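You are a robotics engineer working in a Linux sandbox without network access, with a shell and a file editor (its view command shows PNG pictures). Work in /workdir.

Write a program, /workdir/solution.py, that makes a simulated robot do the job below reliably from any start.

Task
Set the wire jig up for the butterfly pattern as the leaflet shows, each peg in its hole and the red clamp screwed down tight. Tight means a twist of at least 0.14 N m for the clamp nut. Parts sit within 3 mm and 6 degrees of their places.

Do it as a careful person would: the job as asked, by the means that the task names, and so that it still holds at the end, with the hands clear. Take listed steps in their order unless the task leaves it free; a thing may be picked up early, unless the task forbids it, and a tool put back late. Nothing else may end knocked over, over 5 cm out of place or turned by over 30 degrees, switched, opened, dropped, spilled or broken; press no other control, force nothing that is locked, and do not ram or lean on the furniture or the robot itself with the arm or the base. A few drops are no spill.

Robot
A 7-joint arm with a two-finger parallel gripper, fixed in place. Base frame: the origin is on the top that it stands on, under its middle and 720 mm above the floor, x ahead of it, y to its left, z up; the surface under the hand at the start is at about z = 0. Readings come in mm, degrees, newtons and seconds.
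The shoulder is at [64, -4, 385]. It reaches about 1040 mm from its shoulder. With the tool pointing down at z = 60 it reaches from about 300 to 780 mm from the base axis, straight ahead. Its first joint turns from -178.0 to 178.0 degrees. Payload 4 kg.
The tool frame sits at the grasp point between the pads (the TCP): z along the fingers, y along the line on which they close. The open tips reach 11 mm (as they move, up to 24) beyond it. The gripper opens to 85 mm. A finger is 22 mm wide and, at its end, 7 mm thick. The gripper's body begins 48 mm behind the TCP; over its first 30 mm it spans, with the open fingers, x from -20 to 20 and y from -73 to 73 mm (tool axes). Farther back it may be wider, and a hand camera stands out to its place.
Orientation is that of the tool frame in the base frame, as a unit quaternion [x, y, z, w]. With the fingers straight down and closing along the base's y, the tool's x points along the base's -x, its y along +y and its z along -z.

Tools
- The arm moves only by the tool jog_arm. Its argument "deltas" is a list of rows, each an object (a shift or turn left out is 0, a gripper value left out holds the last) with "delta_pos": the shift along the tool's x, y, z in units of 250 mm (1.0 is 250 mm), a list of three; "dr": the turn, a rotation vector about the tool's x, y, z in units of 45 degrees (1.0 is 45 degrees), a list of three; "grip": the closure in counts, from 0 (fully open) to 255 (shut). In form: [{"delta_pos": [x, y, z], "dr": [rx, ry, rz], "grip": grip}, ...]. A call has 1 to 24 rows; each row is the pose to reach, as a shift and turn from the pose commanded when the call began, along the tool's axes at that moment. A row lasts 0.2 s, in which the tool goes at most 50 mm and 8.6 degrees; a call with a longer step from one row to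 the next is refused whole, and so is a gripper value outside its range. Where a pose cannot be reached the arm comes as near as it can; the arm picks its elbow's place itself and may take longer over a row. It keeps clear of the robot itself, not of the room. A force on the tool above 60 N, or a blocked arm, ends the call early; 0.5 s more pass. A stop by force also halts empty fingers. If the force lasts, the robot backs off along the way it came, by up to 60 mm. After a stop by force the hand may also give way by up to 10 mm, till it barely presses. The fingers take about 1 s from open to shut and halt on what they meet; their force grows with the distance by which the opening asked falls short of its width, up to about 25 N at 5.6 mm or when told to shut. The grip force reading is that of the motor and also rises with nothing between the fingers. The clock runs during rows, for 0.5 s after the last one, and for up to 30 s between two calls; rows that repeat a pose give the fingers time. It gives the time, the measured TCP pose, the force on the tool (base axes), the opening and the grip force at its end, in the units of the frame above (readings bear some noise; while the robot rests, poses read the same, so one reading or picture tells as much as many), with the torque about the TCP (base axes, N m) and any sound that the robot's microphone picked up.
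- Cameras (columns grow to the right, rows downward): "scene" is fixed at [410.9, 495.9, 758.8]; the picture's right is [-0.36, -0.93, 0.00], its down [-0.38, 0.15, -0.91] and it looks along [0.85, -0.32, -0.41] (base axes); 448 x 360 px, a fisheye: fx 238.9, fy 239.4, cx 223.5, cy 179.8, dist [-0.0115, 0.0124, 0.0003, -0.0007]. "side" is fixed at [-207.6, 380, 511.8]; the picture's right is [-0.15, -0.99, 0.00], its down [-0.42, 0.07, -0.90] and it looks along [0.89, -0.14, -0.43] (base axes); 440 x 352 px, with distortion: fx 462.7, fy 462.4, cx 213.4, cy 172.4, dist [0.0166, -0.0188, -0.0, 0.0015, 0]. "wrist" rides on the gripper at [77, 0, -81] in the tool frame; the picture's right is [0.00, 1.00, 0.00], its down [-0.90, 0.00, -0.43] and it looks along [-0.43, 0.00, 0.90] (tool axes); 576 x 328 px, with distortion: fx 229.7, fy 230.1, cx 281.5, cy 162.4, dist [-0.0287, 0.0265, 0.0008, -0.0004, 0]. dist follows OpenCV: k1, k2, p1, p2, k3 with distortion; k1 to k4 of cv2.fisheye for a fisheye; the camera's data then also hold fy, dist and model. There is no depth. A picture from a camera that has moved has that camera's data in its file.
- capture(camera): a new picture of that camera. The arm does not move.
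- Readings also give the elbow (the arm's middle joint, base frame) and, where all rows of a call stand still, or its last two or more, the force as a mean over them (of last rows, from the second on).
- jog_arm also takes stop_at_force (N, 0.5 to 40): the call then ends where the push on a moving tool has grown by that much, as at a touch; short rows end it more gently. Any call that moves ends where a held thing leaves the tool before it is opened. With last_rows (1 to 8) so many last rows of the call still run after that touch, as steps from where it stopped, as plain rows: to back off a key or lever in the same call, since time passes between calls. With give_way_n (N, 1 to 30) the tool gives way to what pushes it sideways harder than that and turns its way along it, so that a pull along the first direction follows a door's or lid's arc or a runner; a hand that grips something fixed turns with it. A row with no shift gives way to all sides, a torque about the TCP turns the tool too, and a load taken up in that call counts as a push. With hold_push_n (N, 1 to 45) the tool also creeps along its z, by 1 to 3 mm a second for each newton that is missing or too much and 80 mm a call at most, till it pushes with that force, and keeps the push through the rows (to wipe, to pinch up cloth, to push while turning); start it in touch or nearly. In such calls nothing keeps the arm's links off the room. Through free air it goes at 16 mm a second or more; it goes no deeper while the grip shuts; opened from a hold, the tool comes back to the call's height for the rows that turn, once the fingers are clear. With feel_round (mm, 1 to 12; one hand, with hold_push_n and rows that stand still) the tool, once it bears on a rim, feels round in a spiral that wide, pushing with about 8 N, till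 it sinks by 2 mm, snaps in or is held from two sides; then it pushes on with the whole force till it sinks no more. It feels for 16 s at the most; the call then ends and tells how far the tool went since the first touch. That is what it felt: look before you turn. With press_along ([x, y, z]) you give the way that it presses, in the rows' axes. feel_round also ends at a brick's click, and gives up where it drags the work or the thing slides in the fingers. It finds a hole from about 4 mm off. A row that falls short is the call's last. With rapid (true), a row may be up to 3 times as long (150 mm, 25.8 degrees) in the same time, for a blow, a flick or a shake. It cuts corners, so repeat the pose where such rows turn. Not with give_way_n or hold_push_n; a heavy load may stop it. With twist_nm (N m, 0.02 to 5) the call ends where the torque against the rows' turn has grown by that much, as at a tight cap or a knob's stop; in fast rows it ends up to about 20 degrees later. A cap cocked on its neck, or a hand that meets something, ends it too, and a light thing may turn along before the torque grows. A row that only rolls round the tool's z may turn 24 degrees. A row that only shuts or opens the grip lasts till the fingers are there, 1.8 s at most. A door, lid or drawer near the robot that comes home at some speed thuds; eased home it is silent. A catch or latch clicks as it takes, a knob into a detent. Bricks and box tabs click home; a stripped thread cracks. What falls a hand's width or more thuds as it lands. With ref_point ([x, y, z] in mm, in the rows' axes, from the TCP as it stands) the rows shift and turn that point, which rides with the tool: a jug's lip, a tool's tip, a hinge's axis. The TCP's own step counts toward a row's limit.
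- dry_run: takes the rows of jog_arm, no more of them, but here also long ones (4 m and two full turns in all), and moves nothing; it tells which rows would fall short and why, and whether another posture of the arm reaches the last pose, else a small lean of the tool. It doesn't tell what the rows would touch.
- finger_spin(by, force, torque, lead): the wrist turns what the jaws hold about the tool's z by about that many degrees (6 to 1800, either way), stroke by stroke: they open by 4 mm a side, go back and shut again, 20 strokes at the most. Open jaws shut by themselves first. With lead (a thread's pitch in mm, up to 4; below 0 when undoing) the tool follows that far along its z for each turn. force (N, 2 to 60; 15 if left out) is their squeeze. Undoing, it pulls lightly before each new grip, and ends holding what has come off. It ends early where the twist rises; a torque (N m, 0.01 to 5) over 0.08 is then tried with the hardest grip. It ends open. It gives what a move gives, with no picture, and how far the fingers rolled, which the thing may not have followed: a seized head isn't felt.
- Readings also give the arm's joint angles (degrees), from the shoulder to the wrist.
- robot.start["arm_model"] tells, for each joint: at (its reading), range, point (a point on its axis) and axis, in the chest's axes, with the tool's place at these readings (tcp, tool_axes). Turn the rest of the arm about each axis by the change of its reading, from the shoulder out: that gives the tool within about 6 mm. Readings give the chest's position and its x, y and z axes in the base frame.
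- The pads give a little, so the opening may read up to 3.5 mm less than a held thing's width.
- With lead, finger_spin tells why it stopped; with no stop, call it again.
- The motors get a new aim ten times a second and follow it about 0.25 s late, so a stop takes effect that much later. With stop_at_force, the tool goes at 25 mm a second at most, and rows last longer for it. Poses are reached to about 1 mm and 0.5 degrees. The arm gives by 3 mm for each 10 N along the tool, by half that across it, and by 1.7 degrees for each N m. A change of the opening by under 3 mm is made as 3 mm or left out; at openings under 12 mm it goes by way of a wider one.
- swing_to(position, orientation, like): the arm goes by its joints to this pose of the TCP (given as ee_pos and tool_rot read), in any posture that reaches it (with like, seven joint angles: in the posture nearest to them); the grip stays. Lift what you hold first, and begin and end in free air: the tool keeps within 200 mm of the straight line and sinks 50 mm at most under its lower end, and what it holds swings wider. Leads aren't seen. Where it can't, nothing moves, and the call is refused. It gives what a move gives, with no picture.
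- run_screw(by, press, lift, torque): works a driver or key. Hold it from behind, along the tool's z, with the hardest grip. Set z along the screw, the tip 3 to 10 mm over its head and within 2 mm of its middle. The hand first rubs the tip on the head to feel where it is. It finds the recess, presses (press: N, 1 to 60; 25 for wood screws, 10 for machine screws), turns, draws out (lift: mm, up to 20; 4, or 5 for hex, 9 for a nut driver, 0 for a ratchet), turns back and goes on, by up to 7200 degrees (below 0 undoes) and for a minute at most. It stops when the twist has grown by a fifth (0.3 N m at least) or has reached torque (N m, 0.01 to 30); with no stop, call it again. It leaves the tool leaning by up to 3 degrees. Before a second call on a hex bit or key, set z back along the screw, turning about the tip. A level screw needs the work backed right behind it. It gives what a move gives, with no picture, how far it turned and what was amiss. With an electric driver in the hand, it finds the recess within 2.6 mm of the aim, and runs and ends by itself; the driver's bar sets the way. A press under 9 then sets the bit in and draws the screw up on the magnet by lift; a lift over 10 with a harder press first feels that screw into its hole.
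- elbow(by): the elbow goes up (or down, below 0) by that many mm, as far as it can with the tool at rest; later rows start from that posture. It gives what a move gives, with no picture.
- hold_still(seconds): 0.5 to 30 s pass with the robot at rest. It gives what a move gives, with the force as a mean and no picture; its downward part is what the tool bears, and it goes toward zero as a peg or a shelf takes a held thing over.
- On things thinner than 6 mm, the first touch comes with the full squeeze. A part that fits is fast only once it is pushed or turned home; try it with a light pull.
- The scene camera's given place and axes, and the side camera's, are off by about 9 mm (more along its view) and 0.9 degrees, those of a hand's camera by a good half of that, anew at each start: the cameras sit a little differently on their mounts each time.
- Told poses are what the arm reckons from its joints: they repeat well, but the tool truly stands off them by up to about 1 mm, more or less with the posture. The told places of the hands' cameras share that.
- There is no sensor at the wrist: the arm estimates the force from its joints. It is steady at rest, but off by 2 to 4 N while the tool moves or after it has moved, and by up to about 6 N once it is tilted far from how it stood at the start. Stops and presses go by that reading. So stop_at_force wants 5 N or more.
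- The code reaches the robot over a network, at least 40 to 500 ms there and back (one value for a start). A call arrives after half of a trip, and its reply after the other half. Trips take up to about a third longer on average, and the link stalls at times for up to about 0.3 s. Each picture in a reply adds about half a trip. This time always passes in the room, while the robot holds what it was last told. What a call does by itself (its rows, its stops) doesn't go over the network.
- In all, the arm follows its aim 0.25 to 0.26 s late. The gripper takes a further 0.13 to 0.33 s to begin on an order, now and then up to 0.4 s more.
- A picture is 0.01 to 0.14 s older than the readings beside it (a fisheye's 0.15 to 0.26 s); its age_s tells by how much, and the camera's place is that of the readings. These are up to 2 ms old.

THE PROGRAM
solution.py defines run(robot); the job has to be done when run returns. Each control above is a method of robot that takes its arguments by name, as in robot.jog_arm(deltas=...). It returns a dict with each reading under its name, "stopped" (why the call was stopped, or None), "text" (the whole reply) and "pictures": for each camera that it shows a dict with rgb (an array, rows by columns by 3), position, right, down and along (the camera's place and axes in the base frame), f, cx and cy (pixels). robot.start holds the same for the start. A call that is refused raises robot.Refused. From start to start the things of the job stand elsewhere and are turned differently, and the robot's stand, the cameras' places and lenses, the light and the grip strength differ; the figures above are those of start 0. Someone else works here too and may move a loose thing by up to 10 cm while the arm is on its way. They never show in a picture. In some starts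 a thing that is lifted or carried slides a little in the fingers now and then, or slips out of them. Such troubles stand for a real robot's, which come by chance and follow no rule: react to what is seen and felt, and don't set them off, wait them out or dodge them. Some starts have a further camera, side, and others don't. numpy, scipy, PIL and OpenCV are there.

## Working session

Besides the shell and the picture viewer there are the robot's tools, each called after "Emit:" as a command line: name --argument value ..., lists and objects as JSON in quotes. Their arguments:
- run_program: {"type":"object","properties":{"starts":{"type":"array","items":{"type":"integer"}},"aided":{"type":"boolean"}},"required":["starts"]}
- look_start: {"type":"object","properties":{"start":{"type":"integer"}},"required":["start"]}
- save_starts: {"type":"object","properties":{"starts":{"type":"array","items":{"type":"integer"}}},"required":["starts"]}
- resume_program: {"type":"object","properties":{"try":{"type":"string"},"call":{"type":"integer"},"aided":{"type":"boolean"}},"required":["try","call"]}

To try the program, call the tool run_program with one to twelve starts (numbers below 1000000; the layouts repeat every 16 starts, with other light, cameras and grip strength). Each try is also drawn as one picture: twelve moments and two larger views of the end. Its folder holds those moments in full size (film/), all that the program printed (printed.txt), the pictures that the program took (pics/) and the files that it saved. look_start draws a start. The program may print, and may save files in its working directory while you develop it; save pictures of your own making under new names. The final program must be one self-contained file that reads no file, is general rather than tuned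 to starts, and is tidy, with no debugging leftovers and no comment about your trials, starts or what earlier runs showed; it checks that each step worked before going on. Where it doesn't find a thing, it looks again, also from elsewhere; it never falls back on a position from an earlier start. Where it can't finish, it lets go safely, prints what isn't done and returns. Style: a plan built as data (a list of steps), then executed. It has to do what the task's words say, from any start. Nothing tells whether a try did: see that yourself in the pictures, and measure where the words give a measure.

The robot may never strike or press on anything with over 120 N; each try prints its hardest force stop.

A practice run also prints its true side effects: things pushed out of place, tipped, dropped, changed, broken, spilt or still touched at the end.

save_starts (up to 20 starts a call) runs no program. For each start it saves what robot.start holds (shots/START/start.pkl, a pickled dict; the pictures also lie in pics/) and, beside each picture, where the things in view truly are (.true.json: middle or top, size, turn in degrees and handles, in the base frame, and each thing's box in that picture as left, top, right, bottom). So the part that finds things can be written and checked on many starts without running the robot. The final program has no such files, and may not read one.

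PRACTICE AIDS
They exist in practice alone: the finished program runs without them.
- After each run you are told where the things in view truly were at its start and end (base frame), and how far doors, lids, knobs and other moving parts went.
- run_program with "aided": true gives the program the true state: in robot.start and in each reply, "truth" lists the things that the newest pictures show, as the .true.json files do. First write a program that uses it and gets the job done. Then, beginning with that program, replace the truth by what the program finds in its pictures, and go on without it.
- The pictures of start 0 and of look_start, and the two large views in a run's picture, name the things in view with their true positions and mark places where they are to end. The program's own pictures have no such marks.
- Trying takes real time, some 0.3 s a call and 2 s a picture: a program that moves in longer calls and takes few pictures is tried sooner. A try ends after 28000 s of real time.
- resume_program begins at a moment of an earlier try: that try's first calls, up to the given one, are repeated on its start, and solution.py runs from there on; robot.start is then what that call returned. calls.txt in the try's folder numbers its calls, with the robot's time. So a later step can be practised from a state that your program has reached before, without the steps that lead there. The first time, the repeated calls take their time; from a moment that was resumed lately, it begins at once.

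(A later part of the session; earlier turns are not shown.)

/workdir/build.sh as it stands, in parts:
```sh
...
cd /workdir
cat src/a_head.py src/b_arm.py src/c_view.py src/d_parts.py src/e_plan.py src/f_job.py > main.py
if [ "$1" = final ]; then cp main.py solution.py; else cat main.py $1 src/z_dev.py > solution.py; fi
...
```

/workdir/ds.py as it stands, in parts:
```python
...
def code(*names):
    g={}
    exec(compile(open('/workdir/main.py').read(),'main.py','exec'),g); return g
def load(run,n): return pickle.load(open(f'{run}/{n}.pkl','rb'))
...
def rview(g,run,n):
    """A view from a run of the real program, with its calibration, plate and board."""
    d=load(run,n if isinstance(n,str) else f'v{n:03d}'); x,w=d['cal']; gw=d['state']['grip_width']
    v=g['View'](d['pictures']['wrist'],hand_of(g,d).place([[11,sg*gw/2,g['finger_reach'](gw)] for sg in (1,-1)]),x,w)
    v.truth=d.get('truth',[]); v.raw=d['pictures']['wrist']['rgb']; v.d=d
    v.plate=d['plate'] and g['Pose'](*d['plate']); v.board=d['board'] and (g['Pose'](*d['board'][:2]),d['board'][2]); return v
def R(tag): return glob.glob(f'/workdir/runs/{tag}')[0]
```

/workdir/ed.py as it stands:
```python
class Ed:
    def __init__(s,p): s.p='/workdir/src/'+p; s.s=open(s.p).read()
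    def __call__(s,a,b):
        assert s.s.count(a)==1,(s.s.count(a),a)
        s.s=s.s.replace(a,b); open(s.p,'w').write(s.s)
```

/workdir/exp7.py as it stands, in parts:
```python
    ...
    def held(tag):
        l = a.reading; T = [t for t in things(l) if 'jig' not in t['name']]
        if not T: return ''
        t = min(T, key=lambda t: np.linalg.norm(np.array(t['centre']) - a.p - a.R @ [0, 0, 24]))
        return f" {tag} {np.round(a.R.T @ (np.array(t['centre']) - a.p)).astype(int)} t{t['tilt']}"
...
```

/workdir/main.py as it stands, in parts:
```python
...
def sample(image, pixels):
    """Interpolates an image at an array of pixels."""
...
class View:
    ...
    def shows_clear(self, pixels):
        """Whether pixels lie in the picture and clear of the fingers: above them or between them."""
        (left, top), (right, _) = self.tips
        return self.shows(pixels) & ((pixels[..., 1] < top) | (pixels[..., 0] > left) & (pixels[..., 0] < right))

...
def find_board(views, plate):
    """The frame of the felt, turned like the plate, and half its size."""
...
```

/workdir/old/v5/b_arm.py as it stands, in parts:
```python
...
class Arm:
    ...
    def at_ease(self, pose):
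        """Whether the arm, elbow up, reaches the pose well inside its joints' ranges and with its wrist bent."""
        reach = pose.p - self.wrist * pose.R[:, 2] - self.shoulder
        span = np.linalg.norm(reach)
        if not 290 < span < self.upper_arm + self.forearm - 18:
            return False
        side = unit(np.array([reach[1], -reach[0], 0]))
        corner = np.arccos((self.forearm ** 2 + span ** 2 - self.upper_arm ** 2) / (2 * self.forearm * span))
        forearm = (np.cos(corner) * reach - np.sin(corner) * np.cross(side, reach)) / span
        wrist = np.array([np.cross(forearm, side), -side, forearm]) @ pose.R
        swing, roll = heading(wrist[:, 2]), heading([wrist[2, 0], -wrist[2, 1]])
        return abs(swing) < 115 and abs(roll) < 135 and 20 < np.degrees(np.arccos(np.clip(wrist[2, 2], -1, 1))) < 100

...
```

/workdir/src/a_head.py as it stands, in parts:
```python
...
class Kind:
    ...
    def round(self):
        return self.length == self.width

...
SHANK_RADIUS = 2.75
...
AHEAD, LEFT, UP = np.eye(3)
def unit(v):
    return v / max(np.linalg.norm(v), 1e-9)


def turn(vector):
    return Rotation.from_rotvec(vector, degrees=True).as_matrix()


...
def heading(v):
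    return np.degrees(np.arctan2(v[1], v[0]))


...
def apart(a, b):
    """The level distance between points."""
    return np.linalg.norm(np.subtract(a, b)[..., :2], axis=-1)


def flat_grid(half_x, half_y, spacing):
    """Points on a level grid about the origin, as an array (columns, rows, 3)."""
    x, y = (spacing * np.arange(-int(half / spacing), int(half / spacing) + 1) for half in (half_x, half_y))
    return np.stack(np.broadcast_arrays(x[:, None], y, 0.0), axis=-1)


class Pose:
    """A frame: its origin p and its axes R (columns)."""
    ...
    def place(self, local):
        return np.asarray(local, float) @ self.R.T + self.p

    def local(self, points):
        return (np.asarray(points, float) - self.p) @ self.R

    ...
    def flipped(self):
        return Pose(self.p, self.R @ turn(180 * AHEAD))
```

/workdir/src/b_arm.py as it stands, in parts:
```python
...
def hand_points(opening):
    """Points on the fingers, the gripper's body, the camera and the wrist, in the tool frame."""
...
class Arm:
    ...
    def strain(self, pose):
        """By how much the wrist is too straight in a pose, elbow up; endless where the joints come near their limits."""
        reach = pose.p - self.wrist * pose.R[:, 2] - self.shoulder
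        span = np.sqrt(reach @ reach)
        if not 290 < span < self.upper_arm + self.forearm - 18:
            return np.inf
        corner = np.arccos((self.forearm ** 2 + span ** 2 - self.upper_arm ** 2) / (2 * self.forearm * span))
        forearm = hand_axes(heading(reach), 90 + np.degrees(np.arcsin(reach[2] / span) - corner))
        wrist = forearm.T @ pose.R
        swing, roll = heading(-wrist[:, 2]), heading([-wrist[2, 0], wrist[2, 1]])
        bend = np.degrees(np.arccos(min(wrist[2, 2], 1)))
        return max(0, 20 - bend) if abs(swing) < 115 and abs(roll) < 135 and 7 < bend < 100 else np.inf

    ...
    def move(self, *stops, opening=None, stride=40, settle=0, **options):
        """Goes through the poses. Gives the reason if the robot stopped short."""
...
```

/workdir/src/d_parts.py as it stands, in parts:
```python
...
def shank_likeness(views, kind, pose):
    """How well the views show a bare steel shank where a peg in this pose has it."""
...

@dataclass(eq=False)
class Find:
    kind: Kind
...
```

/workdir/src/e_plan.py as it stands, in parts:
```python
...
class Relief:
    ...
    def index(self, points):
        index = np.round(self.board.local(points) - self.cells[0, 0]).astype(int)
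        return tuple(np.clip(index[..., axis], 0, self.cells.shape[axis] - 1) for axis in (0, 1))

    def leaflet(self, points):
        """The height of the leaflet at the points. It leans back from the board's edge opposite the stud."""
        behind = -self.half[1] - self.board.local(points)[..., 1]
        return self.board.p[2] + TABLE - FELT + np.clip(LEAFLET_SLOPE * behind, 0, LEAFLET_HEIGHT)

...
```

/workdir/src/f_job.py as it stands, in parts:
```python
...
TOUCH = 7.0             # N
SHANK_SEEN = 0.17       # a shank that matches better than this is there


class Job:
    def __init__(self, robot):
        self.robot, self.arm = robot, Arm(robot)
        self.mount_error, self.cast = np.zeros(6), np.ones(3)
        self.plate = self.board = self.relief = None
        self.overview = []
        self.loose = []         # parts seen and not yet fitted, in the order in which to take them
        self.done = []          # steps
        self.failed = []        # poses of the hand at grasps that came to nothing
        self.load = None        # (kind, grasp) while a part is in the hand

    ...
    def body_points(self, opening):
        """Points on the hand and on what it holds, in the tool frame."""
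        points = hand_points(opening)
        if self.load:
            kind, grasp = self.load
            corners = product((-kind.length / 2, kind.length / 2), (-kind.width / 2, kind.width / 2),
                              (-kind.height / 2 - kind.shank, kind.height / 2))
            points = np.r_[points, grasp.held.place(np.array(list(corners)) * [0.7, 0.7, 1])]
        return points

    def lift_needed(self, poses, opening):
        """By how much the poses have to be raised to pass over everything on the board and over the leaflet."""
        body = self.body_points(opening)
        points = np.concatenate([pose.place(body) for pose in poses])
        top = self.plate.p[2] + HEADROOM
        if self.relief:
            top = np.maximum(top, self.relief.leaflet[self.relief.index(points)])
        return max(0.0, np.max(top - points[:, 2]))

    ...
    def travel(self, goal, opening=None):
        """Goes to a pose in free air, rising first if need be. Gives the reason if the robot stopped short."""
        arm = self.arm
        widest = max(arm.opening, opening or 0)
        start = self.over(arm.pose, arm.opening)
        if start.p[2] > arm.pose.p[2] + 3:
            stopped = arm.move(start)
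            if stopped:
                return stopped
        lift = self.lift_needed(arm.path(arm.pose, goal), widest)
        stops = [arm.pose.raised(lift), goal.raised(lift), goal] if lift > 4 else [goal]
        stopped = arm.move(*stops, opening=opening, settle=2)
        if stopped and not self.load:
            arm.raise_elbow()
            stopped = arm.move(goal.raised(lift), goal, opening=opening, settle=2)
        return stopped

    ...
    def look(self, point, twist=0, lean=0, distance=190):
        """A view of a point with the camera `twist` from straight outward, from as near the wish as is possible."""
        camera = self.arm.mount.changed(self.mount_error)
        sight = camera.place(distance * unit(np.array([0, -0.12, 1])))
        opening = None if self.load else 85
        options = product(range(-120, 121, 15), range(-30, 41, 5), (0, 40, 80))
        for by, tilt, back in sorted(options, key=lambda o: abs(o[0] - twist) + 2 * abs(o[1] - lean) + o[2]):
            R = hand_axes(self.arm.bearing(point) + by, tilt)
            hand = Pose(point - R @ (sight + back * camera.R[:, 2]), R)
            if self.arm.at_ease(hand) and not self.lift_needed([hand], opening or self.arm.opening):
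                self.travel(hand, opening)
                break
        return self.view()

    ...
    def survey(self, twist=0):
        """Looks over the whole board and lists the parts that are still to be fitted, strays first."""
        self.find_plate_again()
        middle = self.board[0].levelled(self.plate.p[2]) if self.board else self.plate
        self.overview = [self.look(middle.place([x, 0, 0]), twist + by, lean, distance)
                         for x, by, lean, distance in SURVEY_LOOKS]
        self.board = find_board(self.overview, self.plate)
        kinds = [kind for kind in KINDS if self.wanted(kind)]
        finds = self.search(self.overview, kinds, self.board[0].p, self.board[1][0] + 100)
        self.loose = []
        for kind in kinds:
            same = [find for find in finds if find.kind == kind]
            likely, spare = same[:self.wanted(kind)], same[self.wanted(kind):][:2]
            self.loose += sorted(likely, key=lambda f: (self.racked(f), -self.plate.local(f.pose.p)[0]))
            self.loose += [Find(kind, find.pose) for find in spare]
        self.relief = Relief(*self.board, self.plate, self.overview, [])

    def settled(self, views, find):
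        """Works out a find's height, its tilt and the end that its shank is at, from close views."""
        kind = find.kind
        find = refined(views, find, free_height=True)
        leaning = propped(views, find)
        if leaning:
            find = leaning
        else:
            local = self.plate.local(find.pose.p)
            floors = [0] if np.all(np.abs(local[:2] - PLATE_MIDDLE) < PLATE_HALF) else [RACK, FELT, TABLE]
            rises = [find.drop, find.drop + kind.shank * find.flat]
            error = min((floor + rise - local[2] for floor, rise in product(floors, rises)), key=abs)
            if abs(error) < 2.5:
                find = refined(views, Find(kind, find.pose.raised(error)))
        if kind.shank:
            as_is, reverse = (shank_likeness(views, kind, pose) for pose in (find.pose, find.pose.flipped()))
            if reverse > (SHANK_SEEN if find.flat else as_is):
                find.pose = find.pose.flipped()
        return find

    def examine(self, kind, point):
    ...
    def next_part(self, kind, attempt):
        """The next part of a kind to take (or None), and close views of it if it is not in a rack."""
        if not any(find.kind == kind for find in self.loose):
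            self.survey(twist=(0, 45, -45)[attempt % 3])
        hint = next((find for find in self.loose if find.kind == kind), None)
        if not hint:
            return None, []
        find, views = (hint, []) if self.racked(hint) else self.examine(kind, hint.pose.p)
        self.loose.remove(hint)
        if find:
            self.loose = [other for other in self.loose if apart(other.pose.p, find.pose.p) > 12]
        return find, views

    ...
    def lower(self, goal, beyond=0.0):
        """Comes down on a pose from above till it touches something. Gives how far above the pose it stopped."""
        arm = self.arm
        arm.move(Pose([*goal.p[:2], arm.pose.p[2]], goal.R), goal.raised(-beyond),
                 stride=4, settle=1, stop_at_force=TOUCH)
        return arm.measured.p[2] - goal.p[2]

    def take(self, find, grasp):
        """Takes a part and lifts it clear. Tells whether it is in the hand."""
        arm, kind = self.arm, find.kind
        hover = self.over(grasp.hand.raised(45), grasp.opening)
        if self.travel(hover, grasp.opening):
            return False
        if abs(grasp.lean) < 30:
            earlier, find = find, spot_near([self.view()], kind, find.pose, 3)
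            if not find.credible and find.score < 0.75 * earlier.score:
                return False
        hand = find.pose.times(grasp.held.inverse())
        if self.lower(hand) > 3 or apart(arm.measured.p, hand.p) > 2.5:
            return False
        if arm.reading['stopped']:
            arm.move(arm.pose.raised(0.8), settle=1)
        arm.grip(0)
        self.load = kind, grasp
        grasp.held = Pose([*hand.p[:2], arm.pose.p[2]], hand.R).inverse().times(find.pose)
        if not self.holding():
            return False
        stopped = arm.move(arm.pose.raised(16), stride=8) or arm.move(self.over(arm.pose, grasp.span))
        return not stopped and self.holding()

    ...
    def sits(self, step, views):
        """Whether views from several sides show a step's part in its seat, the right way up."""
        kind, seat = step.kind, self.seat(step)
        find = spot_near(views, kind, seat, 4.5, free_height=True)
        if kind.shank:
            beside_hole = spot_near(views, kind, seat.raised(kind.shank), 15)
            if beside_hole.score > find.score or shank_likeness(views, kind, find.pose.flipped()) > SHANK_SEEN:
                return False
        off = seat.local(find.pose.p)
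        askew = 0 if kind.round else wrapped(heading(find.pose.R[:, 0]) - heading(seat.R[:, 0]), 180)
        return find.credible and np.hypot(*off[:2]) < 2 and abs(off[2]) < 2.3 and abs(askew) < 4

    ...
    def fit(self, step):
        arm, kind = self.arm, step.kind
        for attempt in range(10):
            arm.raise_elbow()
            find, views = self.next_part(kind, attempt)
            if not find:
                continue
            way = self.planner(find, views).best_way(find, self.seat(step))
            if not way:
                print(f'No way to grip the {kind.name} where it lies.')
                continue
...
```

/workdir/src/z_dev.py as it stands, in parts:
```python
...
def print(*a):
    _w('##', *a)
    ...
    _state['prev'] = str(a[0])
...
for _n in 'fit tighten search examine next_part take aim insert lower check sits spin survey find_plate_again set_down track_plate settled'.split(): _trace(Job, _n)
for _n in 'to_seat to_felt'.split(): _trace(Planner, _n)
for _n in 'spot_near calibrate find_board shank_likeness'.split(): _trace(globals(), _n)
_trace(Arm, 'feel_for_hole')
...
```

```bash
cd /workdir && python3 - <<'E'
from ed import Ed
e=Ed('b_arm.py')
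e("heading([-wrist[2, 0], wrist[2, 1]])","heading([wrist[2, 0], -wrist[2, 1]])")
e=Ed('d_parts.py')
e('''@dataclass(eq=False)
class Find:''','''def stands_on_head(views, kind, pose):
    """Whether the views show a shank on the top of a standing peg, whose face is otherwise plain."""
    face = flat_grid(kind.width / 2, kind.width / 2, kind.width / 16).reshape(-1, 3)
    face = face[apart(face, 0) < 0.4 * kind.width] + np.copysign(kind.height / 2, pose.R[2, 2]) * UP
    plane = np.c_[face[:, :2], np.ones(len(face))]
    blemishes = []
    for view in views:
        pixels = view.pixels(pose.place(face))
        if view.shows_clear(pixels).all():
            sight = unit(pose.local(view.camera.p))
            off_shank = np.min([apart(face + rise * sight / abs(sight[2]), 0) for rise in range(kind.shank)], axis=0)
            hidden, plain = off_shank < SHANK_RADIUS - 0.25, off_shank > min(4, np.percentile(off_shank, 75))
            colours = np.log(sample(view.rgb, pixels) + 6)
            odd = np.linalg.norm(colours - plane @ np.linalg.lstsq(plane[plain], colours[plain], rcond=None)[0], axis=1)
            blemishes.append(odd[hidden].mean() - odd[plain].mean())
    return sum(blemishes) > len(blemishes) * (0.06 if kind.paint == 'white' else 0.35)


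@dataclass(eq=False)
class Find:''')
e=Ed('f_job.py')
e('''SHANK_SEEN = 0.17       # a shank that matches better than this is there
''','')
e('''            corners = product((-kind.length / 2, kind.length / 2), (-kind.width / 2, kind.width / 2),
                              (-kind.height / 2 - kind.shank, kind.height / 2))
            points = np.r_[points, grasp.held.place(np.array(list(corners)) * [0.7, 0.7, 1])]
''','''            points = np.r_[points, grasp.held.place(kind.hull)]
''')
e("points = hand_points(opening)\n        if self.load","points = hand_points(round(opening))\n        if self.load")
e("self.relief.leaflet[self.relief.index(points)]","self.relief.leaflet(points)")
e('''        widest = max(arm.opening, opening or 0)
''','''        widest, stride = max(arm.opening, opening or 0), 20 if self.load else 40
''')
e("stopped = arm.move(*stops, opening=opening, settle=2)","stopped = arm.move(*stops, opening=opening, stride=stride, settle=2)")
e("if self.arm.at_ease(hand) and not","if not self.arm.strain(hand) and not")
e('''        if kind.shank:
            as_is, reverse = (shank_likeness(views, kind, pose) for pose in (find.pose, find.pose.flipped()))
            if reverse > (SHANK_SEEN if find.flat else as_is):
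                find.pose = find.pose.flipped()
        return find
''','''        if kind.shank and find.flat:
            find.pose = Pose(find.pose.p, turn(180 * stands_on_head(views, kind, find.pose) * AHEAD))
        elif kind.shank:
            find.pose = max(find.pose, find.pose.flipped(), key=lambda pose: shank_likeness(views, kind, pose))
        return find
''')
e("shank_likeness(views, kind, find.pose.flipped()) > SHANK_SEEN:","stands_on_head(views, kind, find.pose):")
e("if self.lower(hand) > 3 or","if self.lower(hand) > 5 or")
e('''        self.load = kind, grasp
''','''        self.load = kind, grasp
        if not grasp.square:
            grasp.span = max(arm.opening, 2 * SHANK_RADIUS)
''')
e("for attempt in range(10):","for attempt in range(14):")
e('''        if not any(find.kind == kind for find in self.loose):
''','''        if not any(find.kind == kind for find in self.loose) or apart(self.plate.p, self.surveyed.p) > 10:
''')
e("self.plate = self.board = self.relief = None\n","self.plate = self.board = self.relief = None\n        self.surveyed = None    # the plate's frame when the overview was taken\n")
e("        self.board = find_board(self.overview, self.plate)\n","        self.board, self.surveyed = find_board(self.overview, self.plate), self.plate\n")
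E
sed -i "s/for _n in 'to_seat to_felt'.split()/for _n in 'best_way by_way_of_felt into_the_open'.split()/; s/find_board shank_likeness'/find_board shank_likeness stands_on_head'/" src/z_dev.py
./build.sh; python3 - <<'E'
import re,numpy as np,pickle
from ds import *
old={}; exec(''.join(open(f'old/v5/{f}.py').read() for f in ('a_head','b_arm')),old)
new=code()
class Rb: start=pickle.load(open('shots/1/start.pkl','rb'))
a,b=old['Arm'](Rb),new['Arm'](Rb); rng=np.random.default_rng(0); same=0; n=0; 
for i in range(4000):
    p=new['Pose']([rng.uniform(250,800),rng.uniform(-100,400),rng.uniform(20,300)],new['hand_axes'](rng.uniform(-180,180),rng.uniform(-60,60)))
    same+=a.at_ease(p)==(b.strain(p)==0); n+=a.at_ease(p)
print(same,n)
K={k.name:k for k in new['KINDS']}
from collections import Counter
print(Counter((name,down,bool(new['stands_on_head']([rview(new,run,n)],K[name],new['Pose'](p,np.eye(3))))) for run,n,name,down,p,s in pickle.load(open('stand.pkl','rb'))))
E
```

```text
4000 1708
Counter({('small peg', False, False): 150, ('medium peg', False, False): 144, ('large peg', True, True): 87, ('large peg', False, False): 52, ('medium peg', True, True): 3, ('large peg', True, False): 1})
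```

```bash
cd /workdir && grep -n "c17[0-6] \|c18[1-7] \|c19[3-9] \|c15[4-9] \|c14[3-7] " runs/020_start16/log.txt | cut -c1-260; python3 - <<'E'
import pickle
d=pickle.load(open('/workdir/runs/020_start16/v172.pkl','rb'))
for t in d['truth']:
    if 'plate' in t['name'] or 'large' in t['name'] or 'board' in t['name']: print(t)
print(d['plate'])
E
```

```text
508:      . c143 capture
509:      > track_plate t369 c143  V143
511:      > search t369 c143  [V139, V141, V143] [large peg] [654.19, 270.38, 40.47] 150
513:      > settled t369 c143  [V139, V141, V143] <large peg [654.1, 269.8, 38.5] ax[-0.03, -1.0, 0.0] s0.69>
514:        > shank_likeness t369 c143 [V139, V141, V143] large peg P[654.1, 269.8, 38.5]h-1.6
516:        > shank_likeness t369 c143 [V139, V141, V143] large peg P[654.1, 269.8, 38.5]h-1.6
521:  > to_seat t369 c143  <large peg [654.1, 269.8, 38.5] ax[-0.03, -1.0, 0.0] s0.69> P[473.1, 128.6, 50.5]h-0.2
523:  > take t369 c143  <large peg [654.1, 269.8, 38.5] ax[-0.03, -1.0, 0.0] s0.69> G(P[653.7, 257.4, 51.8]h88.4 lean35 span28 open40 held[2.5, 0.0, 18.0] c84)
524:    . c144 t375.7 jog_arm 12 [] [653.9, 257.8, 97.6] F[-0.3, 3.7, -3.2] w40.0 g0.1 j[-9, 69, -36, 72, -2, 39, 86]  
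525:    > lower t376 c144  P[653.7, 257.4, 51.8]h88.4
526:      . c145 t379.3 jog_arm 14 ['stop_at_force'] [654.4, 259.0, 55.8] F[1.5, 5.5, -3.5] w40.0 g0.1 j[-9, 74, -36, 71, -1, 37, 87] stopped in row 14: the force on the tool changed by as much as was ask 
530:  > set_down t379 c145 
531:    . c146 t380.6 jog_arm 1 [] [653.5, 259.4, 55.1] F[0.1, 5.4, -4.2] w49.6 g0.0 j[-9, 74, -36, 71, -1, 37, 87]  
532:    . c147 t381.8 jog_arm 2 [] [654.5, 257.7, 96.9] F[1.5, 3.5, -5.0] w50.0 g0.1 j[-9, 69, -36, 72, -2, 39, 85]  
542:      . c154 capture
543:      > track_plate t398 c154  V154
545:      > search t398 c154  [V150, V152, V154] [large peg] [654.76, 271.29, 40.47] 150
547:      > settled t398 c154  [V150, V152, V154] <large peg [654.2, 269.9, 38.5] ax[-0.03, -1.0, 0.0] s0.68>
548:        > shank_likeness t398 c154 [V150, V152, V154] large peg P[654.2, 270.0, 38.5]h-0.3
550:        > shank_likeness t398 c154 [V150, V152, V154] large peg P[654.2, 270.0, 38.5]h-0.3
555:  > to_seat t398 c154  <large peg [654.2, 270.0, 38.5] ax[-0.01, -1.0, 0.0] s0.68> P[474.2, 129.6, 50.5]h-0.1
557:  > to_felt t398 c154  <large peg [654.2, 270.0, 38.5] ax[-0.01, -1.0, 0.0] s0.68> P[474.2, 129.6, 50.5]h-0.1
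558:    > to_seat t398 c154  <large peg [411.9, 270.7, 38.5] ax[0.0, -1.0, 0.0] s0.00> P[474.2, 129.6, 50.5]h-0.1
560:    > to_seat t398 c154  <large peg [411.9, 270.7, 38.5] ax[0.71, -0.71, 0.0] s0.00> P[474.2, 129.6, 50.5]h-0.1
562:    > to_seat t398 c154  <large peg [411.9, 270.7, 38.5] ax[1.0, -0.0, 0.0] s0.00> P[474.2, 129.6, 50.5]h-0.1
564:    > to_seat t398 c154  <large peg [411.9, 270.7, 38.5] ax[0.71, 0.71, 0.0] s0.00> P[474.2, 129.6, 50.5]h-0.1
566:    > to_seat t398 c154  <large peg [411.9, 270.7, 38.5] ax[0.0, 1.0, 0.0] s0.00> P[474.2, 129.6, 50.5]h-0.1
568:    > to_seat t398 c154  <large peg [411.9, 270.7, 38.5] ax[-0.71, 0.71, 0.0] s0.00> P[474.2, 129.6, 50.5]h-0.1
570:    > to_seat t398 c154  <large peg [411.9, 270.7, 38.5] ax[-1.0, 0.0, 0.0] s0.00> P[474.2, 129.6, 50.5]h-0.1
572:    > to_seat t398 c154  <large peg [411.9, 270.7, 38.5] ax[-0.71, -0.71, 0.0] s0.00> P[474.2, 129.6, 50.5]h-0.1
574:    > to_seat t398 c154  <large peg [655.9, 270.2, 38.5] ax[0.0, -1.0, 0.0] s0.00> P[474.2, 129.6, 50.5]h-0.1
575:    < to_seat (0.5) W(G(P[655.9, 260.9, 51.8]h90.0 lean35 span28 open40 held[0.0, 0.0, 16.3] c84) put P[483.6, 120.1, 59.8]h-45.1 c183 True)
576:    > to_seat t398 c154  <large peg [655.9, 270.2, 38.5] ax[0.71, -0.71, 0.0] s0.00> P[474.2, 129.6, 50.5]h-0.1
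578:    > to_seat t398 c154  <large peg [655.9, 270.2, 38.5] ax[1.0, -0.0, 0.0] s0.00> P[474.2, 129.6, 50.5]h-0.1
580:    > to_seat t398 c154  <large peg [655.9, 270.2, 38.5] ax[0.71, 0.71, 0.0] s0.00> P[474.2, 129.6, 50.5]h-0.1
582:    > to_seat t398 c154  <large peg [655.9, 270.2, 38.5] ax[0.0, 1.0, 0.0] s0.00> P[474.2, 129.6, 50.5]h-0.1
584:    > to_seat t398 c154  <large peg [655.9, 270.2, 38.5] ax[-0.71, 0.71, 0.0] s0.00> P[474.2, 129.6, 50.5]h-0.1
586:    > to_seat t398 c154  <large peg [655.9, 270.2, 38.5] ax[-1.0, 0.0, 0.0] s0.00> P[474.2, 129.6, 50.5]h-0.1
588:    > to_seat t398 c154  <large peg [655.9, 270.2, 38.5] ax[-0.71, -0.71, 0.0] s0.00> P[474.2, 129.6, 50.5]h-0.1
590:    > to_seat t398 c154  <large peg [533.9, 276.4, 38.5] ax[0.0, -1.0, 0.0] s0.00> P[474.2, 129.6, 50.5]h-0.1
592:    > to_seat t398 c154  <large peg [533.9, 276.4, 38.5] ax[0.71, -0.71, 0.0] s0.00> P[474.2, 129.6, 50.5]h-0.1
594:    > to_seat t398 c154  <large peg [533.9, 276.4, 38.5] ax[1.0, -0.0, 0.0] s0.00> P[474.2, 129.6, 50.5]h-0.1
596:    > to_seat t398 c154  <large peg [533.9, 276.4, 38.5] ax[0.0, 1.0, 0.0] s0.00> P[474.2, 129.6, 50.5]h-0.1
598:    > to_seat t398 c154  <large peg [533.9, 276.4, 38.5] ax[-1.0, 0.0, 0.0] s0.00> P[474.2, 129.6, 50.5]h-0.1
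600:    > to_seat t398 c154  <large peg [533.9, 276.4, 38.5] ax[-0.71, -0.71, 0.0] s0.00> P[474.2, 129.6, 50.5]h-0.1
603:  > take t398 c154  <large peg [654.2, 270.0, 38.5] ax[-0.01, -1.0, 0.0] s0.68> G(P[654.2, 276.0, 54.8]h89.7 lean0 span28 open40 held[-6.0, 0.0, 16.3] c14)
604:    . c155 t416.8 jog_arm 11 [] [654.1, 276.4, 99.9] F[1.6, 2.0, -2.0] w40.4 g0.0 j[31, 65, 16, 54, -16, 62, 73]  
605:    . c156 capture
606:    > spot_near t417 c156 [V156] large peg P[654.2, 270.0, 38.5]h-0.3 3
608:    > lower t417 c156  P[654.3, 275.9, 54.8]h87.8
609:      . c157 t420.8 jog_arm 14 ['stop_at_force'] [654.3, 276.0, 54.6] F[-0.8, 1.5, -1.7] w40.4 g0.0 j[32, 69, 17, 55, -18, 58, 72]  
611:    . c158 t422.1 jog_arm 1 [] [654.4, 275.9, 55.1] F[-0.6, 1.3, -1.1] w27.6 g23.7 j[32, 69, 17, 55, -18, 58, 72]  
612:    . c159 t423.2 jog_arm 2 [] [654.4, 275.9, 70.3] F[1.3, 3.0, -1.5] w27.6 g24.3 j[32, 68, 17, 55, -18, 59, 72]  
631:      . c170 capture
632:      > track_plate t446 c170  V170
634:      > search t446 c170  [V166, V168, V170] [large peg] [655.96, 270.58, 40.47] 150
636:      > settled t446 c170  [V166, V168, V170] <large peg [656.6, 270.4, 38.5] ax[0.01, -1.0, 0.0] s0.69>
637:        > shank_likeness t446 c170 [V166, V168, V170] large peg P[656.6, 270.4, 38.5]h0.6
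639:        > shank_likeness t446 c170 [V166, V168, V170] large peg P[656.6, 270.4, 38.5]h0.6
644:  > to_seat t446 c170  <large peg [656.6, 270.4, 38.5] ax[0.01, -1.0, 0.0] s0.69> P[474.2, 129.6, 50.5]h-0.1
645:  < to_seat (0.5) W(G(P[656.7, 258.0, 51.8]h90.6 lean35 span28 open40 held[2.5, 0.0, 18.0] c144) put P[483.6, 120.1, 62.8]h-45.1 c170 True)
646:  > to_felt t446 c170  <large peg [656.6, 270.4, 38.5] ax[0.01, -1.0, 0.0] s0.69> P[474.2, 129.6, 50.5]h-0.1
647:    > to_seat t446 c170  <large peg [653.9, 270.2, 38.5] ax[0.0, -1.0, 0.0] s0.00> P[474.2, 129.6, 50.5]h-0.1
649:    > to_seat t446 c170  <large peg [653.9, 270.2, 38.5] ax[1.0, -0.0, 0.0] s0.00> P[474.2, 129.6, 50.5]h-0.1
651:    > to_seat t446 c170  <large peg [653.9, 270.2, 38.5] ax[0.71, 0.71, 0.0] s0.00> P[474.2, 129.6, 50.5]h-0.1
653:    > to_seat t446 c170  <large peg [653.9, 270.2, 38.5] ax[0.0, 1.0, 0.0] s0.00> P[474.2, 129.6, 50.5]h-0.1
655:    > to_seat t446 c170  <large peg [653.9, 270.2, 38.5] ax[-0.71, 0.71, 0.0] s0.00> P[474.2, 129.6, 50.5]h-0.1
657:    > to_seat t446 c170  <large peg [653.9, 270.2, 38.5] ax[-1.0, 0.0, 0.0] s0.00> P[474.2, 129.6, 50.5]h-0.1
659:    > to_seat t446 c170  <large peg [653.9, 270.2, 38.5] ax[-0.71, -0.71, 0.0] s0.00> P[474.2, 129.6, 50.5]h-0.1
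661:    > to_seat t446 c170  <large peg [411.9, 270.7, 38.5] ax[0.71, -0.71, 0.0] s0.00> P[474.2, 129.6, 50.5]h-0.1
663:    > to_seat t446 c170  <large peg [411.9, 270.7, 38.5] ax[1.0, -0.0, 0.0] s0.00> P[474.2, 129.6, 50.5]h-0.1
665:    > to_seat t446 c170  <large peg [411.9, 270.7, 38.5] ax[0.71, 0.71, 0.0] s0.00> P[474.2, 129.6, 50.5]h-0.1
667:    > to_seat t446 c170  <large peg [411.9, 270.7, 38.5] ax[-0.71, 0.71, 0.0] s0.00> P[474.2, 129.6, 50.5]h-0.1
669:    > to_seat t446 c170  <large peg [411.9, 270.7, 38.5] ax[-1.0, 0.0, 0.0] s0.00> P[474.2, 129.6, 50.5]h-0.1
671:    > to_seat t446 c170  <large peg [533.9, 276.4, 38.5] ax[0.0, -1.0, 0.0] s0.00> P[474.2, 129.6, 50.5]h-0.1
673:    > to_seat t446 c170  <large peg [533.9, 276.4, 38.5] ax[0.0, 1.0, 0.0] s0.00> P[474.2, 129.6, 50.5]h-0.1
676:  > take t446 c170  <large peg [656.6, 270.4, 38.5] ax[0.01, -1.0, 0.0] s0.69> G(P[656.5, 276.4, 54.8]h90.6 lean0 span28 open40 held[-6.0, -0.0, 16.3] c14)
677:    . c171 t460.8 jog_arm 11 [] [656.3, 276.4, 99.2] F[2.0, 1.6, -1.0] w40.8 g0.1 j[30, 66, 14, 54, -15, 62, 73]  
678:    . c172 capture
679:    > spot_near t461 c172 [V172] large peg P[656.6, 270.4, 38.5]h0.6 3
681:    > lower t461 c172  P[656.4, 276.7, 54.8]h90.6
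682:      . c173 t464.8 jog_arm 14 ['stop_at_force'] [657.9, 277.5, 59.1] F[0.1, 2.0, 4.3] w41.2 g0.3 j[31, 69, 15, 54, -16, 58, 74]  
686:  > set_down t465 c173 
687:    . c174 t466.5 jog_arm 1 [] [658.1, 277.6, 58.9] F[0.6, 3.3, -1.0] w51.6 g0.0 j[31, 69, 15, 54, -16, 58, 74]  
688:    . c175 t467.6 jog_arm 1 [] [657.2, 277.5, 90.4] F[0.0, 2.2, 0.1] w51.6 g0.0 j[31, 66, 15, 54, -15, 62, 74]  
690:  > next_part t468 c175  large peg 7
691:    > examine t468 c175  large peg [658.08, 271.43, 40.47]
692:      . c176 t472.4 jog_arm 20 [] [658.0, 277.1, 132.3] F[2.4, 2.8, -1.4] w85.2 g0.1 j[36, 68, 39, 50, -42, 75, -55]  
697:      . c181 capture
698:      > track_plate t481 c181  V181
700:      > search t481 c181  [V177, V179, V181] [large peg] [658.08, 271.43, 40.47] 150
702:      > settled t481 c181  [V177, V179, V181] <large peg [656.5, 270.4, 38.5] ax[0.0, -1.0, 0.0] s0.71>
703:        > shank_likeness t481 c181 [V177, V179, V181] large peg P[656.5, 270.4, 38.5]h0.0
705:        > shank_likeness t481 c181 [V177, V179, V181] large peg P[656.5, 270.4, 38.5]h0.0
710:  > to_seat t481 c181  <large peg [656.5, 270.4, 38.5] ax[0.0, -1.0, 0.0] s0.71> P[474.1, 129.4, 50.5]h-0.1
711:  < to_seat (0.5) W(G(P[656.5, 258.1, 51.8]h90.0 lean35 span28 open40 held[2.5, 0.0, 18.0] c144) put P[483.5, 119.9, 62.8]h-45.1 c170 True)
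712:  > to_felt t481 c181  <large peg [656.5, 270.4, 38.5] ax[0.0, -1.0, 0.0] s0.71> P[474.1, 129.4, 50.5]h-0.1
713:    > to_seat t481 c181  <large peg [413.9, 270.7, 38.5] ax[0.0, -1.0, 0.0] s0.00> P[474.1, 129.4, 50.5]h-0.1
715:    > to_seat t481 c181  <large peg [413.9, 270.7, 38.5] ax[0.71, -0.71, 0.0] s0.00> P[474.1, 129.4, 50.5]h-0.1
717:    > to_seat t481 c181  <large peg [413.9, 270.7, 38.5] ax[1.0, -0.0, 0.0] s0.00> P[474.1, 129.4, 50.5]h-0.1
719:    > to_seat t481 c181  <large peg [413.9, 270.7, 38.5] ax[0.71, 0.71, 0.0] s0.00> P[474.1, 129.4, 50.5]h-0.1
721:    > to_seat t481 c181  <large peg [413.9, 270.7, 38.5] ax[0.0, 1.0, 0.0] s0.00> P[474.1, 129.4, 50.5]h-0.1
723:    > to_seat t481 c181  <large peg [413.9, 270.7, 38.5] ax[-0.71, 0.71, 0.0] s0.00> P[474.1, 129.4, 50.5]h-0.1
725:    > to_seat t481 c181  <large peg [413.9, 270.7, 38.5] ax[-1.0, 0.0, 0.0] s0.00> P[474.1, 129.4, 50.5]h-0.1
727:    > to_seat t481 c181  <large peg [413.9, 270.7, 38.5] ax[-0.71, -0.71, 0.0] s0.00> P[474.1, 129.4, 50.5]h-0.1
729:    > to_seat t481 c181  <large peg [653.9, 270.2, 38.5] ax[0.0, -1.0, 0.0] s0.00> P[474.1, 129.4, 50.5]h-0.1
731:    > to_seat t481 c181  <large peg [653.9, 270.2, 38.5] ax[0.71, -0.71, 0.0] s0.00> P[474.1, 129.4, 50.5]h-0.1
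733:    > to_seat t481 c181  <large peg [653.9, 270.2, 38.5] ax[1.0, -0.0, 0.0] s0.00> P[474.1, 129.4, 50.5]h-0.1
735:    > to_seat t481 c181  <large peg [653.9, 270.2, 38.5] ax[0.71, 0.71, 0.0] s0.00> P[474.1, 129.4, 50.5]h-0.1
737:    > to_seat t481 c181  <large peg [653.9, 270.2, 38.5] ax[0.0, 1.0, 0.0] s0.00> P[474.1, 129.4, 50.5]h-0.1
739:    > to_seat t481 c181  <large peg [653.9, 270.2, 38.5] ax[-0.71, 0.71, 0.0] s0.00> P[474.1, 129.4, 50.5]h-0.1
741:    > to_seat t481 c181  <large peg [653.9, 270.2, 38.5] ax[-1.0, 0.0, 0.0] s0.00> P[474.1, 129.4, 50.5]h-0.1
743:    > to_seat t481 c181  <large peg [653.9, 270.2, 38.5] ax[-0.71, -0.71, 0.0] s0.00> P[474.1, 129.4, 50.5]h-0.1
745:    > to_seat t481 c181  <large peg [533.9, 276.4, 38.5] ax[0.0, -1.0, 0.0] s0.00> P[474.1, 129.4, 50.5]h-0.1
747:    > to_seat t481 c181  <large peg [533.9, 276.4, 38.5] ax[0.71, -0.71, 0.0] s0.00> P[474.1, 129.4, 50.5]h-0.1
749:    > to_seat t481 c181  <large peg [533.9, 276.4, 38.5] ax[1.0, -0.0, 0.0] s0.00> P[474.1, 129.4, 50.5]h-0.1
751:    > to_seat t481 c181  <large peg [533.9, 276.4, 38.5] ax[0.0, 1.0, 0.0] s0.00> P[474.1, 129.4, 50.5]h-0.1
753:    > to_seat t481 c181  <large peg [533.9, 276.4, 38.5] ax[-1.0, 0.0, 0.0] s0.00> P[474.1, 129.4, 50.5]h-0.1
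755:    > to_seat t481 c181  <large peg [533.9, 276.4, 38.5] ax[-0.71, -0.71, 0.0] s0.00> P[474.1, 129.4, 50.5]h-0.1
758:  > take t481 c181  <large peg [656.5, 270.4, 38.5] ax[0.0, -1.0, 0.0] s0.71> G(P[656.5, 270.4, 54.8]h90.0 lean0 span28 open40 held[0.0, 0.0, 16.3] c14)
759:    . c182 t499.5 jog_arm 11 [] [657.0, 271.0, 100.3] F[-1.1, 3.4, -0.3] w40.4 g0.0 j[30, 65, 14, 54, -14, 62, 73]  
760:    . c183 capture
761:    > spot_near t500 c183 [V183] large peg P[656.5, 270.4, 38.5]h0.0 3
763:    > lower t500 c183  P[656.5, 270.4, 54.8]h88.4
764:      . c184 t503.4 jog_arm 14 ['stop_at_force'] [657.8, 271.0, 57.9] F[1.5, 1.8, 4.1] w40.8 g0.5 j[30, 69, 15, 55, -17, 57, 73]  
768:  > set_down t503 c184 
769:    . c185 t505.6 jog_arm 1 [] [657.7, 271.8, 58.5] F[1.6, 2.9, -0.2] w51.2 g0.0 j[30, 68, 15, 56, -17, 57, 73]  
770:    . c186 t506.5 jog_arm 1 [] [656.1, 270.1, 89.0] F[0.8, 3.0, -1.4] w51.2 g0.0 j[30, 66, 15, 55, -16, 61, 73]  
772:  > next_part t506 c186  large peg 8
773:    > examine t506 c186  large peg [656.05, 270.1, 40.47]
774:      . c187 t507.5 jog_arm 1 [] [656.9, 271.5, 96.0] F[1.8, 0.4, -3.2] w51.2 g0.1 j[30, 66, 15, 55, -16, 61, 72]  
780:      . c193 capture
781:      > track_plate t521 c193  V193
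783:      > search t521 c193  [V189, V191, V193] [large peg] [656.05, 270.1, 40.47] 150
785:      > settled t521 c193  [V189, V191, V193] <large peg [656.5, 270.3, 38.5] ax[0.01, -1.0, 0.0] s0.72>
786:        > shank_likeness t521 c193 [V189, V191, V193] large peg P[656.5, 270.3, 38.5]h0.3
788:        > shank_likeness t521 c193 [V189, V191, V193] large peg P[656.5, 270.3, 38.5]h0.3
793:  > to_seat t521 c193  <large peg [656.5, 270.3, 38.5] ax[0.01, -1.0, 0.0] s0.72> P[474.0, 129.4, 50.5]h-0.1
794:  < to_seat (0.5) W(G(P[656.5, 258.0, 51.8]h90.3 lean35 span28 open40 held[2.5, 0.0, 18.0] c144) put P[483.5, 120.0, 62.8]h-45.1 c170 True)
795:  > to_felt t521 c193  <large peg [656.5, 270.3, 38.5] ax[0.01, -1.0, 0.0] s0.72> P[474.0, 129.4, 50.5]h-0.1
796:    > to_seat t521 c193  <large peg [413.9, 270.7, 38.5] ax[0.0, -1.0, 0.0] s0.00> P[474.0, 129.4, 50.5]h-0.1
798:    > to_seat t521 c193  <large peg [413.9, 270.7, 38.5] ax[0.71, -0.71, 0.0] s0.00> P[474.0, 129.4, 50.5]h-0.1
800:    > to_seat t521 c193  <large peg [413.9, 270.7, 38.5] ax[1.0, -0.0, 0.0] s0.00> P[474.0, 129.4, 50.5]h-0.1
802:    > to_seat t521 c193  <large peg [413.9, 270.7, 38.5] ax[0.71, 0.71, 0.0] s0.00> P[474.0, 129.4, 50.5]h-0.1
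804:    > to_seat t521 c193  <large peg [413.9, 270.7, 38.5] ax[0.0, 1.0, 0.0] s0.00> P[474.0, 129.4, 50.5]h-0.1
806:    > to_seat t521 c193  <large peg [413.9, 270.7, 38.5] ax[-0.71, 0.71, 0.0] s0.00> P[474.0, 129.4, 50.5]h-0.1
808:    > to_seat t521 c193  <large peg [413.9, 270.7, 38.5] ax[-1.0, 0.0, 0.0] s0.00> P[474.0, 129.4, 50.5]h-0.1
810:    > to_seat t521 c193  <large peg [413.9, 270.7, 38.5] ax[-0.71, -0.71, 0.0] s0.00> P[474.0, 129.4, 50.5]h-0.1
812:    > to_seat t521 c193  <large peg [653.9, 270.2, 38.5] ax[0.0, -1.0, 0.0] s0.00> P[474.0, 129.4, 50.5]h-0.1
814:    > to_seat t521 c193  <large peg [653.9, 270.2, 38.5] ax[0.71, -0.71, 0.0] s0.00> P[474.0, 129.4, 50.5]h-0.1
816:    > to_seat t521 c193  <large peg [653.9, 270.2, 38.5] ax[1.0, -0.0, 0.0] s0.00> P[474.0, 129.4, 50.5]h-0.1
818:    > to_seat t521 c193  <large peg [653.9, 270.2, 38.5] ax[0.71, 0.71, 0.0] s0.00> P[474.0, 129.4, 50.5]h-0.1
820:    > to_seat t521 c193  <large peg [653.9, 270.2, 38.5] ax[0.0, 1.0, 0.0] s0.00> P[474.0, 129.4, 50.5]h-0.1
822:    > to_seat t521 c193  <large peg [653.9, 270.2, 38.5] ax[-0.71, 0.71, 0.0] s0.00> P[474.0, 129.4, 50.5]h-0.1
824:    > to_seat t521 c193  <large peg [653.9, 270.2, 38.5] ax[-1.0, 0.0, 0.0] s0.00> P[474.0, 129.4, 50.5]h-0.1
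826:    > to_seat t521 c193  <large peg [653.9, 270.2, 38.5] ax[-0.71, -0.71, 0.0] s0.00> P[474.0, 129.4, 50.5]h-0.1
828:    > to_seat t521 c193  <large peg [533.9, 276.4, 38.5] ax[0.0, -1.0, 0.0] s0.00> P[474.0, 129.4, 50.5]h-0.1
830:    > to_seat t521 c193  <large peg [533.9, 276.4, 38.5] ax[0.71, -0.71, 0.0] s0.00> P[474.0, 129.4, 50.5]h-0.1
832:    > to_seat t521 c193  <large peg [533.9, 276.4, 38.5] ax[1.0, -0.0, 0.0] s0.00> P[474.0, 129.4, 50.5]h-0.1
834:    > to_seat t521 c193  <large peg [533.9, 276.4, 38.5] ax[0.0, 1.0, 0.0] s0.00> P[474.0, 129.4, 50.5]h-0.1
836:    > to_seat t521 c193  <large peg [533.9, 276.4, 38.5] ax[-1.0, 0.0, 0.0] s0.00> P[474.0, 129.4, 50.5]h-0.1
838:    > to_seat t521 c193  <large peg [533.9, 276.4, 38.5] ax[-0.71, -0.71, 0.0] s0.00> P[474.0, 129.4, 50.5]h-0.1
841:  > take t521 c193  <large peg [656.5, 270.3, 38.5] ax[0.01, -1.0, 0.0] s0.72> G(P[656.4, 280.7, 54.7]h90.3 lean-5 span28 open40 held[-9.0, 0.0, 17.1] c23)
842:    . c194 t539.6 jog_arm 11 [] [655.4, 281.2, 100.2] F[-0.2, 3.5, -0.8] w40.8 g0.0 j[33, 68, 17, 50, -13, 66, 70]  
843:    . c195 capture
844:    > spot_near t540 c195 [V195] large peg P[656.5, 270.3, 38.5]h0.3 3
846:    > lower t540 c195  P[656.5, 281.0, 54.7]h92.2
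847:      . c196 t543.5 jog_arm 14 ['stop_at_force'] [657.7, 281.1, 58.2] F[-0.6, 2.6, 4.0] w41.2 g0.2 j[34, 71, 18, 50, -14, 63, 72]  
851:  > set_down t544 c196 
852:    . c197 t545.3 jog_arm 1 [] [657.9, 280.9, 58.5] F[0.5, 3.7, 0.2] w51.2 g0.7 j[34, 71, 19, 50, -14, 63, 72]  
853:    . c198 t546.4 jog_arm 1 [] [657.0, 280.9, 90.0] F[-0.1, 3.6, -0.1] w50.8 g0.1 j[34, 69, 18, 49, -14, 66, 72]  
855:  > next_part t546 c198  large peg 9
856:    > examine t546 c198  large peg [657.46, 270.44, 40.47]
857:      . c199 t547.3 jog_arm 1 [] [656.7, 280.9, 94.5] F[1.2, 3.8, -1.5] w50.8 g0.1 j[34, 68, 18, 49, -14, 66, 72]  
877:  < to_seat (0.4) W(G(P[656.7, 258.0, 51.8]h90.6 lean35 span28 open35 held[2.5, 0.0, 18.0] c169) put P[483.3, 119.9, 62.8]h-45.1 c195 True)
923:  < to_felt (12.1) W(G(P[656.6, 270.3, 54.8]h-89.4 lean0 span28 open35 held[0.0, 0.0, 16.3] c31) put P[653.9, 270.2, 55.8]h-90.0 c174 False)
1118:    < to_seat (0.4) W(G(P[653.9, 257.3, 49.5]h90.0 lean50 span18 open25 held[-4.0, 0.0, 20.2] c69) put P[549.5, 144.4, 63.4]h-15.1 c145 True)
1314:    < to_seat (0.5) W(G(P[653.9, 257.3, 49.5]h90.0 lean50 span18 open25 held[-4.0, 0.0, 20.2] c69) put P[549.2, 144.4, 63.4]h-15.1 c145 True)
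1336:    < to_seat (0.2) W(G(P[521.6, 288.8, 51.9]h-45.0 lean30 span18 open30 held[5.9, 0.0, 24.7] c55) put P[533.8, 167.0, 67.9]h89.9 c198 True)
{'name': 'large peg', 'centre': [657.0, 277.0, 38.0], 'size': [28.0, 28.0, 32.0], 'yaw': 180.0, 'tilt': 90, 'foot_top_z': [22.0, 54.0]}
{'name': 'large peg', 'centre': [594.0, 129.0, 44.0], 'size': [28.0, 28.0, 32.0], 'yaw': 165.0, 'tilt': 0, 'foot_top_z': [28.0, 60.0]}
{'name': 'wire jig plate', 'centre': [534.0, 173.0, 43.0], 'size': [200.0, 168.0, 37.0], 'yaw': -180.0, 'tilt': 0, 'foot_top_z': [24.0, 61.0]}
{'name': 'wire jig project board', 'centre': [534.0, 153.0, 19.0], 'size': [590.0, 300.0, 38.0], 'yaw': 180.0, 'tilt': 0, 'foot_top_z': [0.0, 38.0]}
(array([534.21601993, 159.44726683,  40.46883638]), array([[ 0.99999825,  0.0018705 ,  0.        ],
       [-0.0018705 ,  0.99999825,  0.        ],
       [ 0.        ,  0.        ,  1.        ]]))
```

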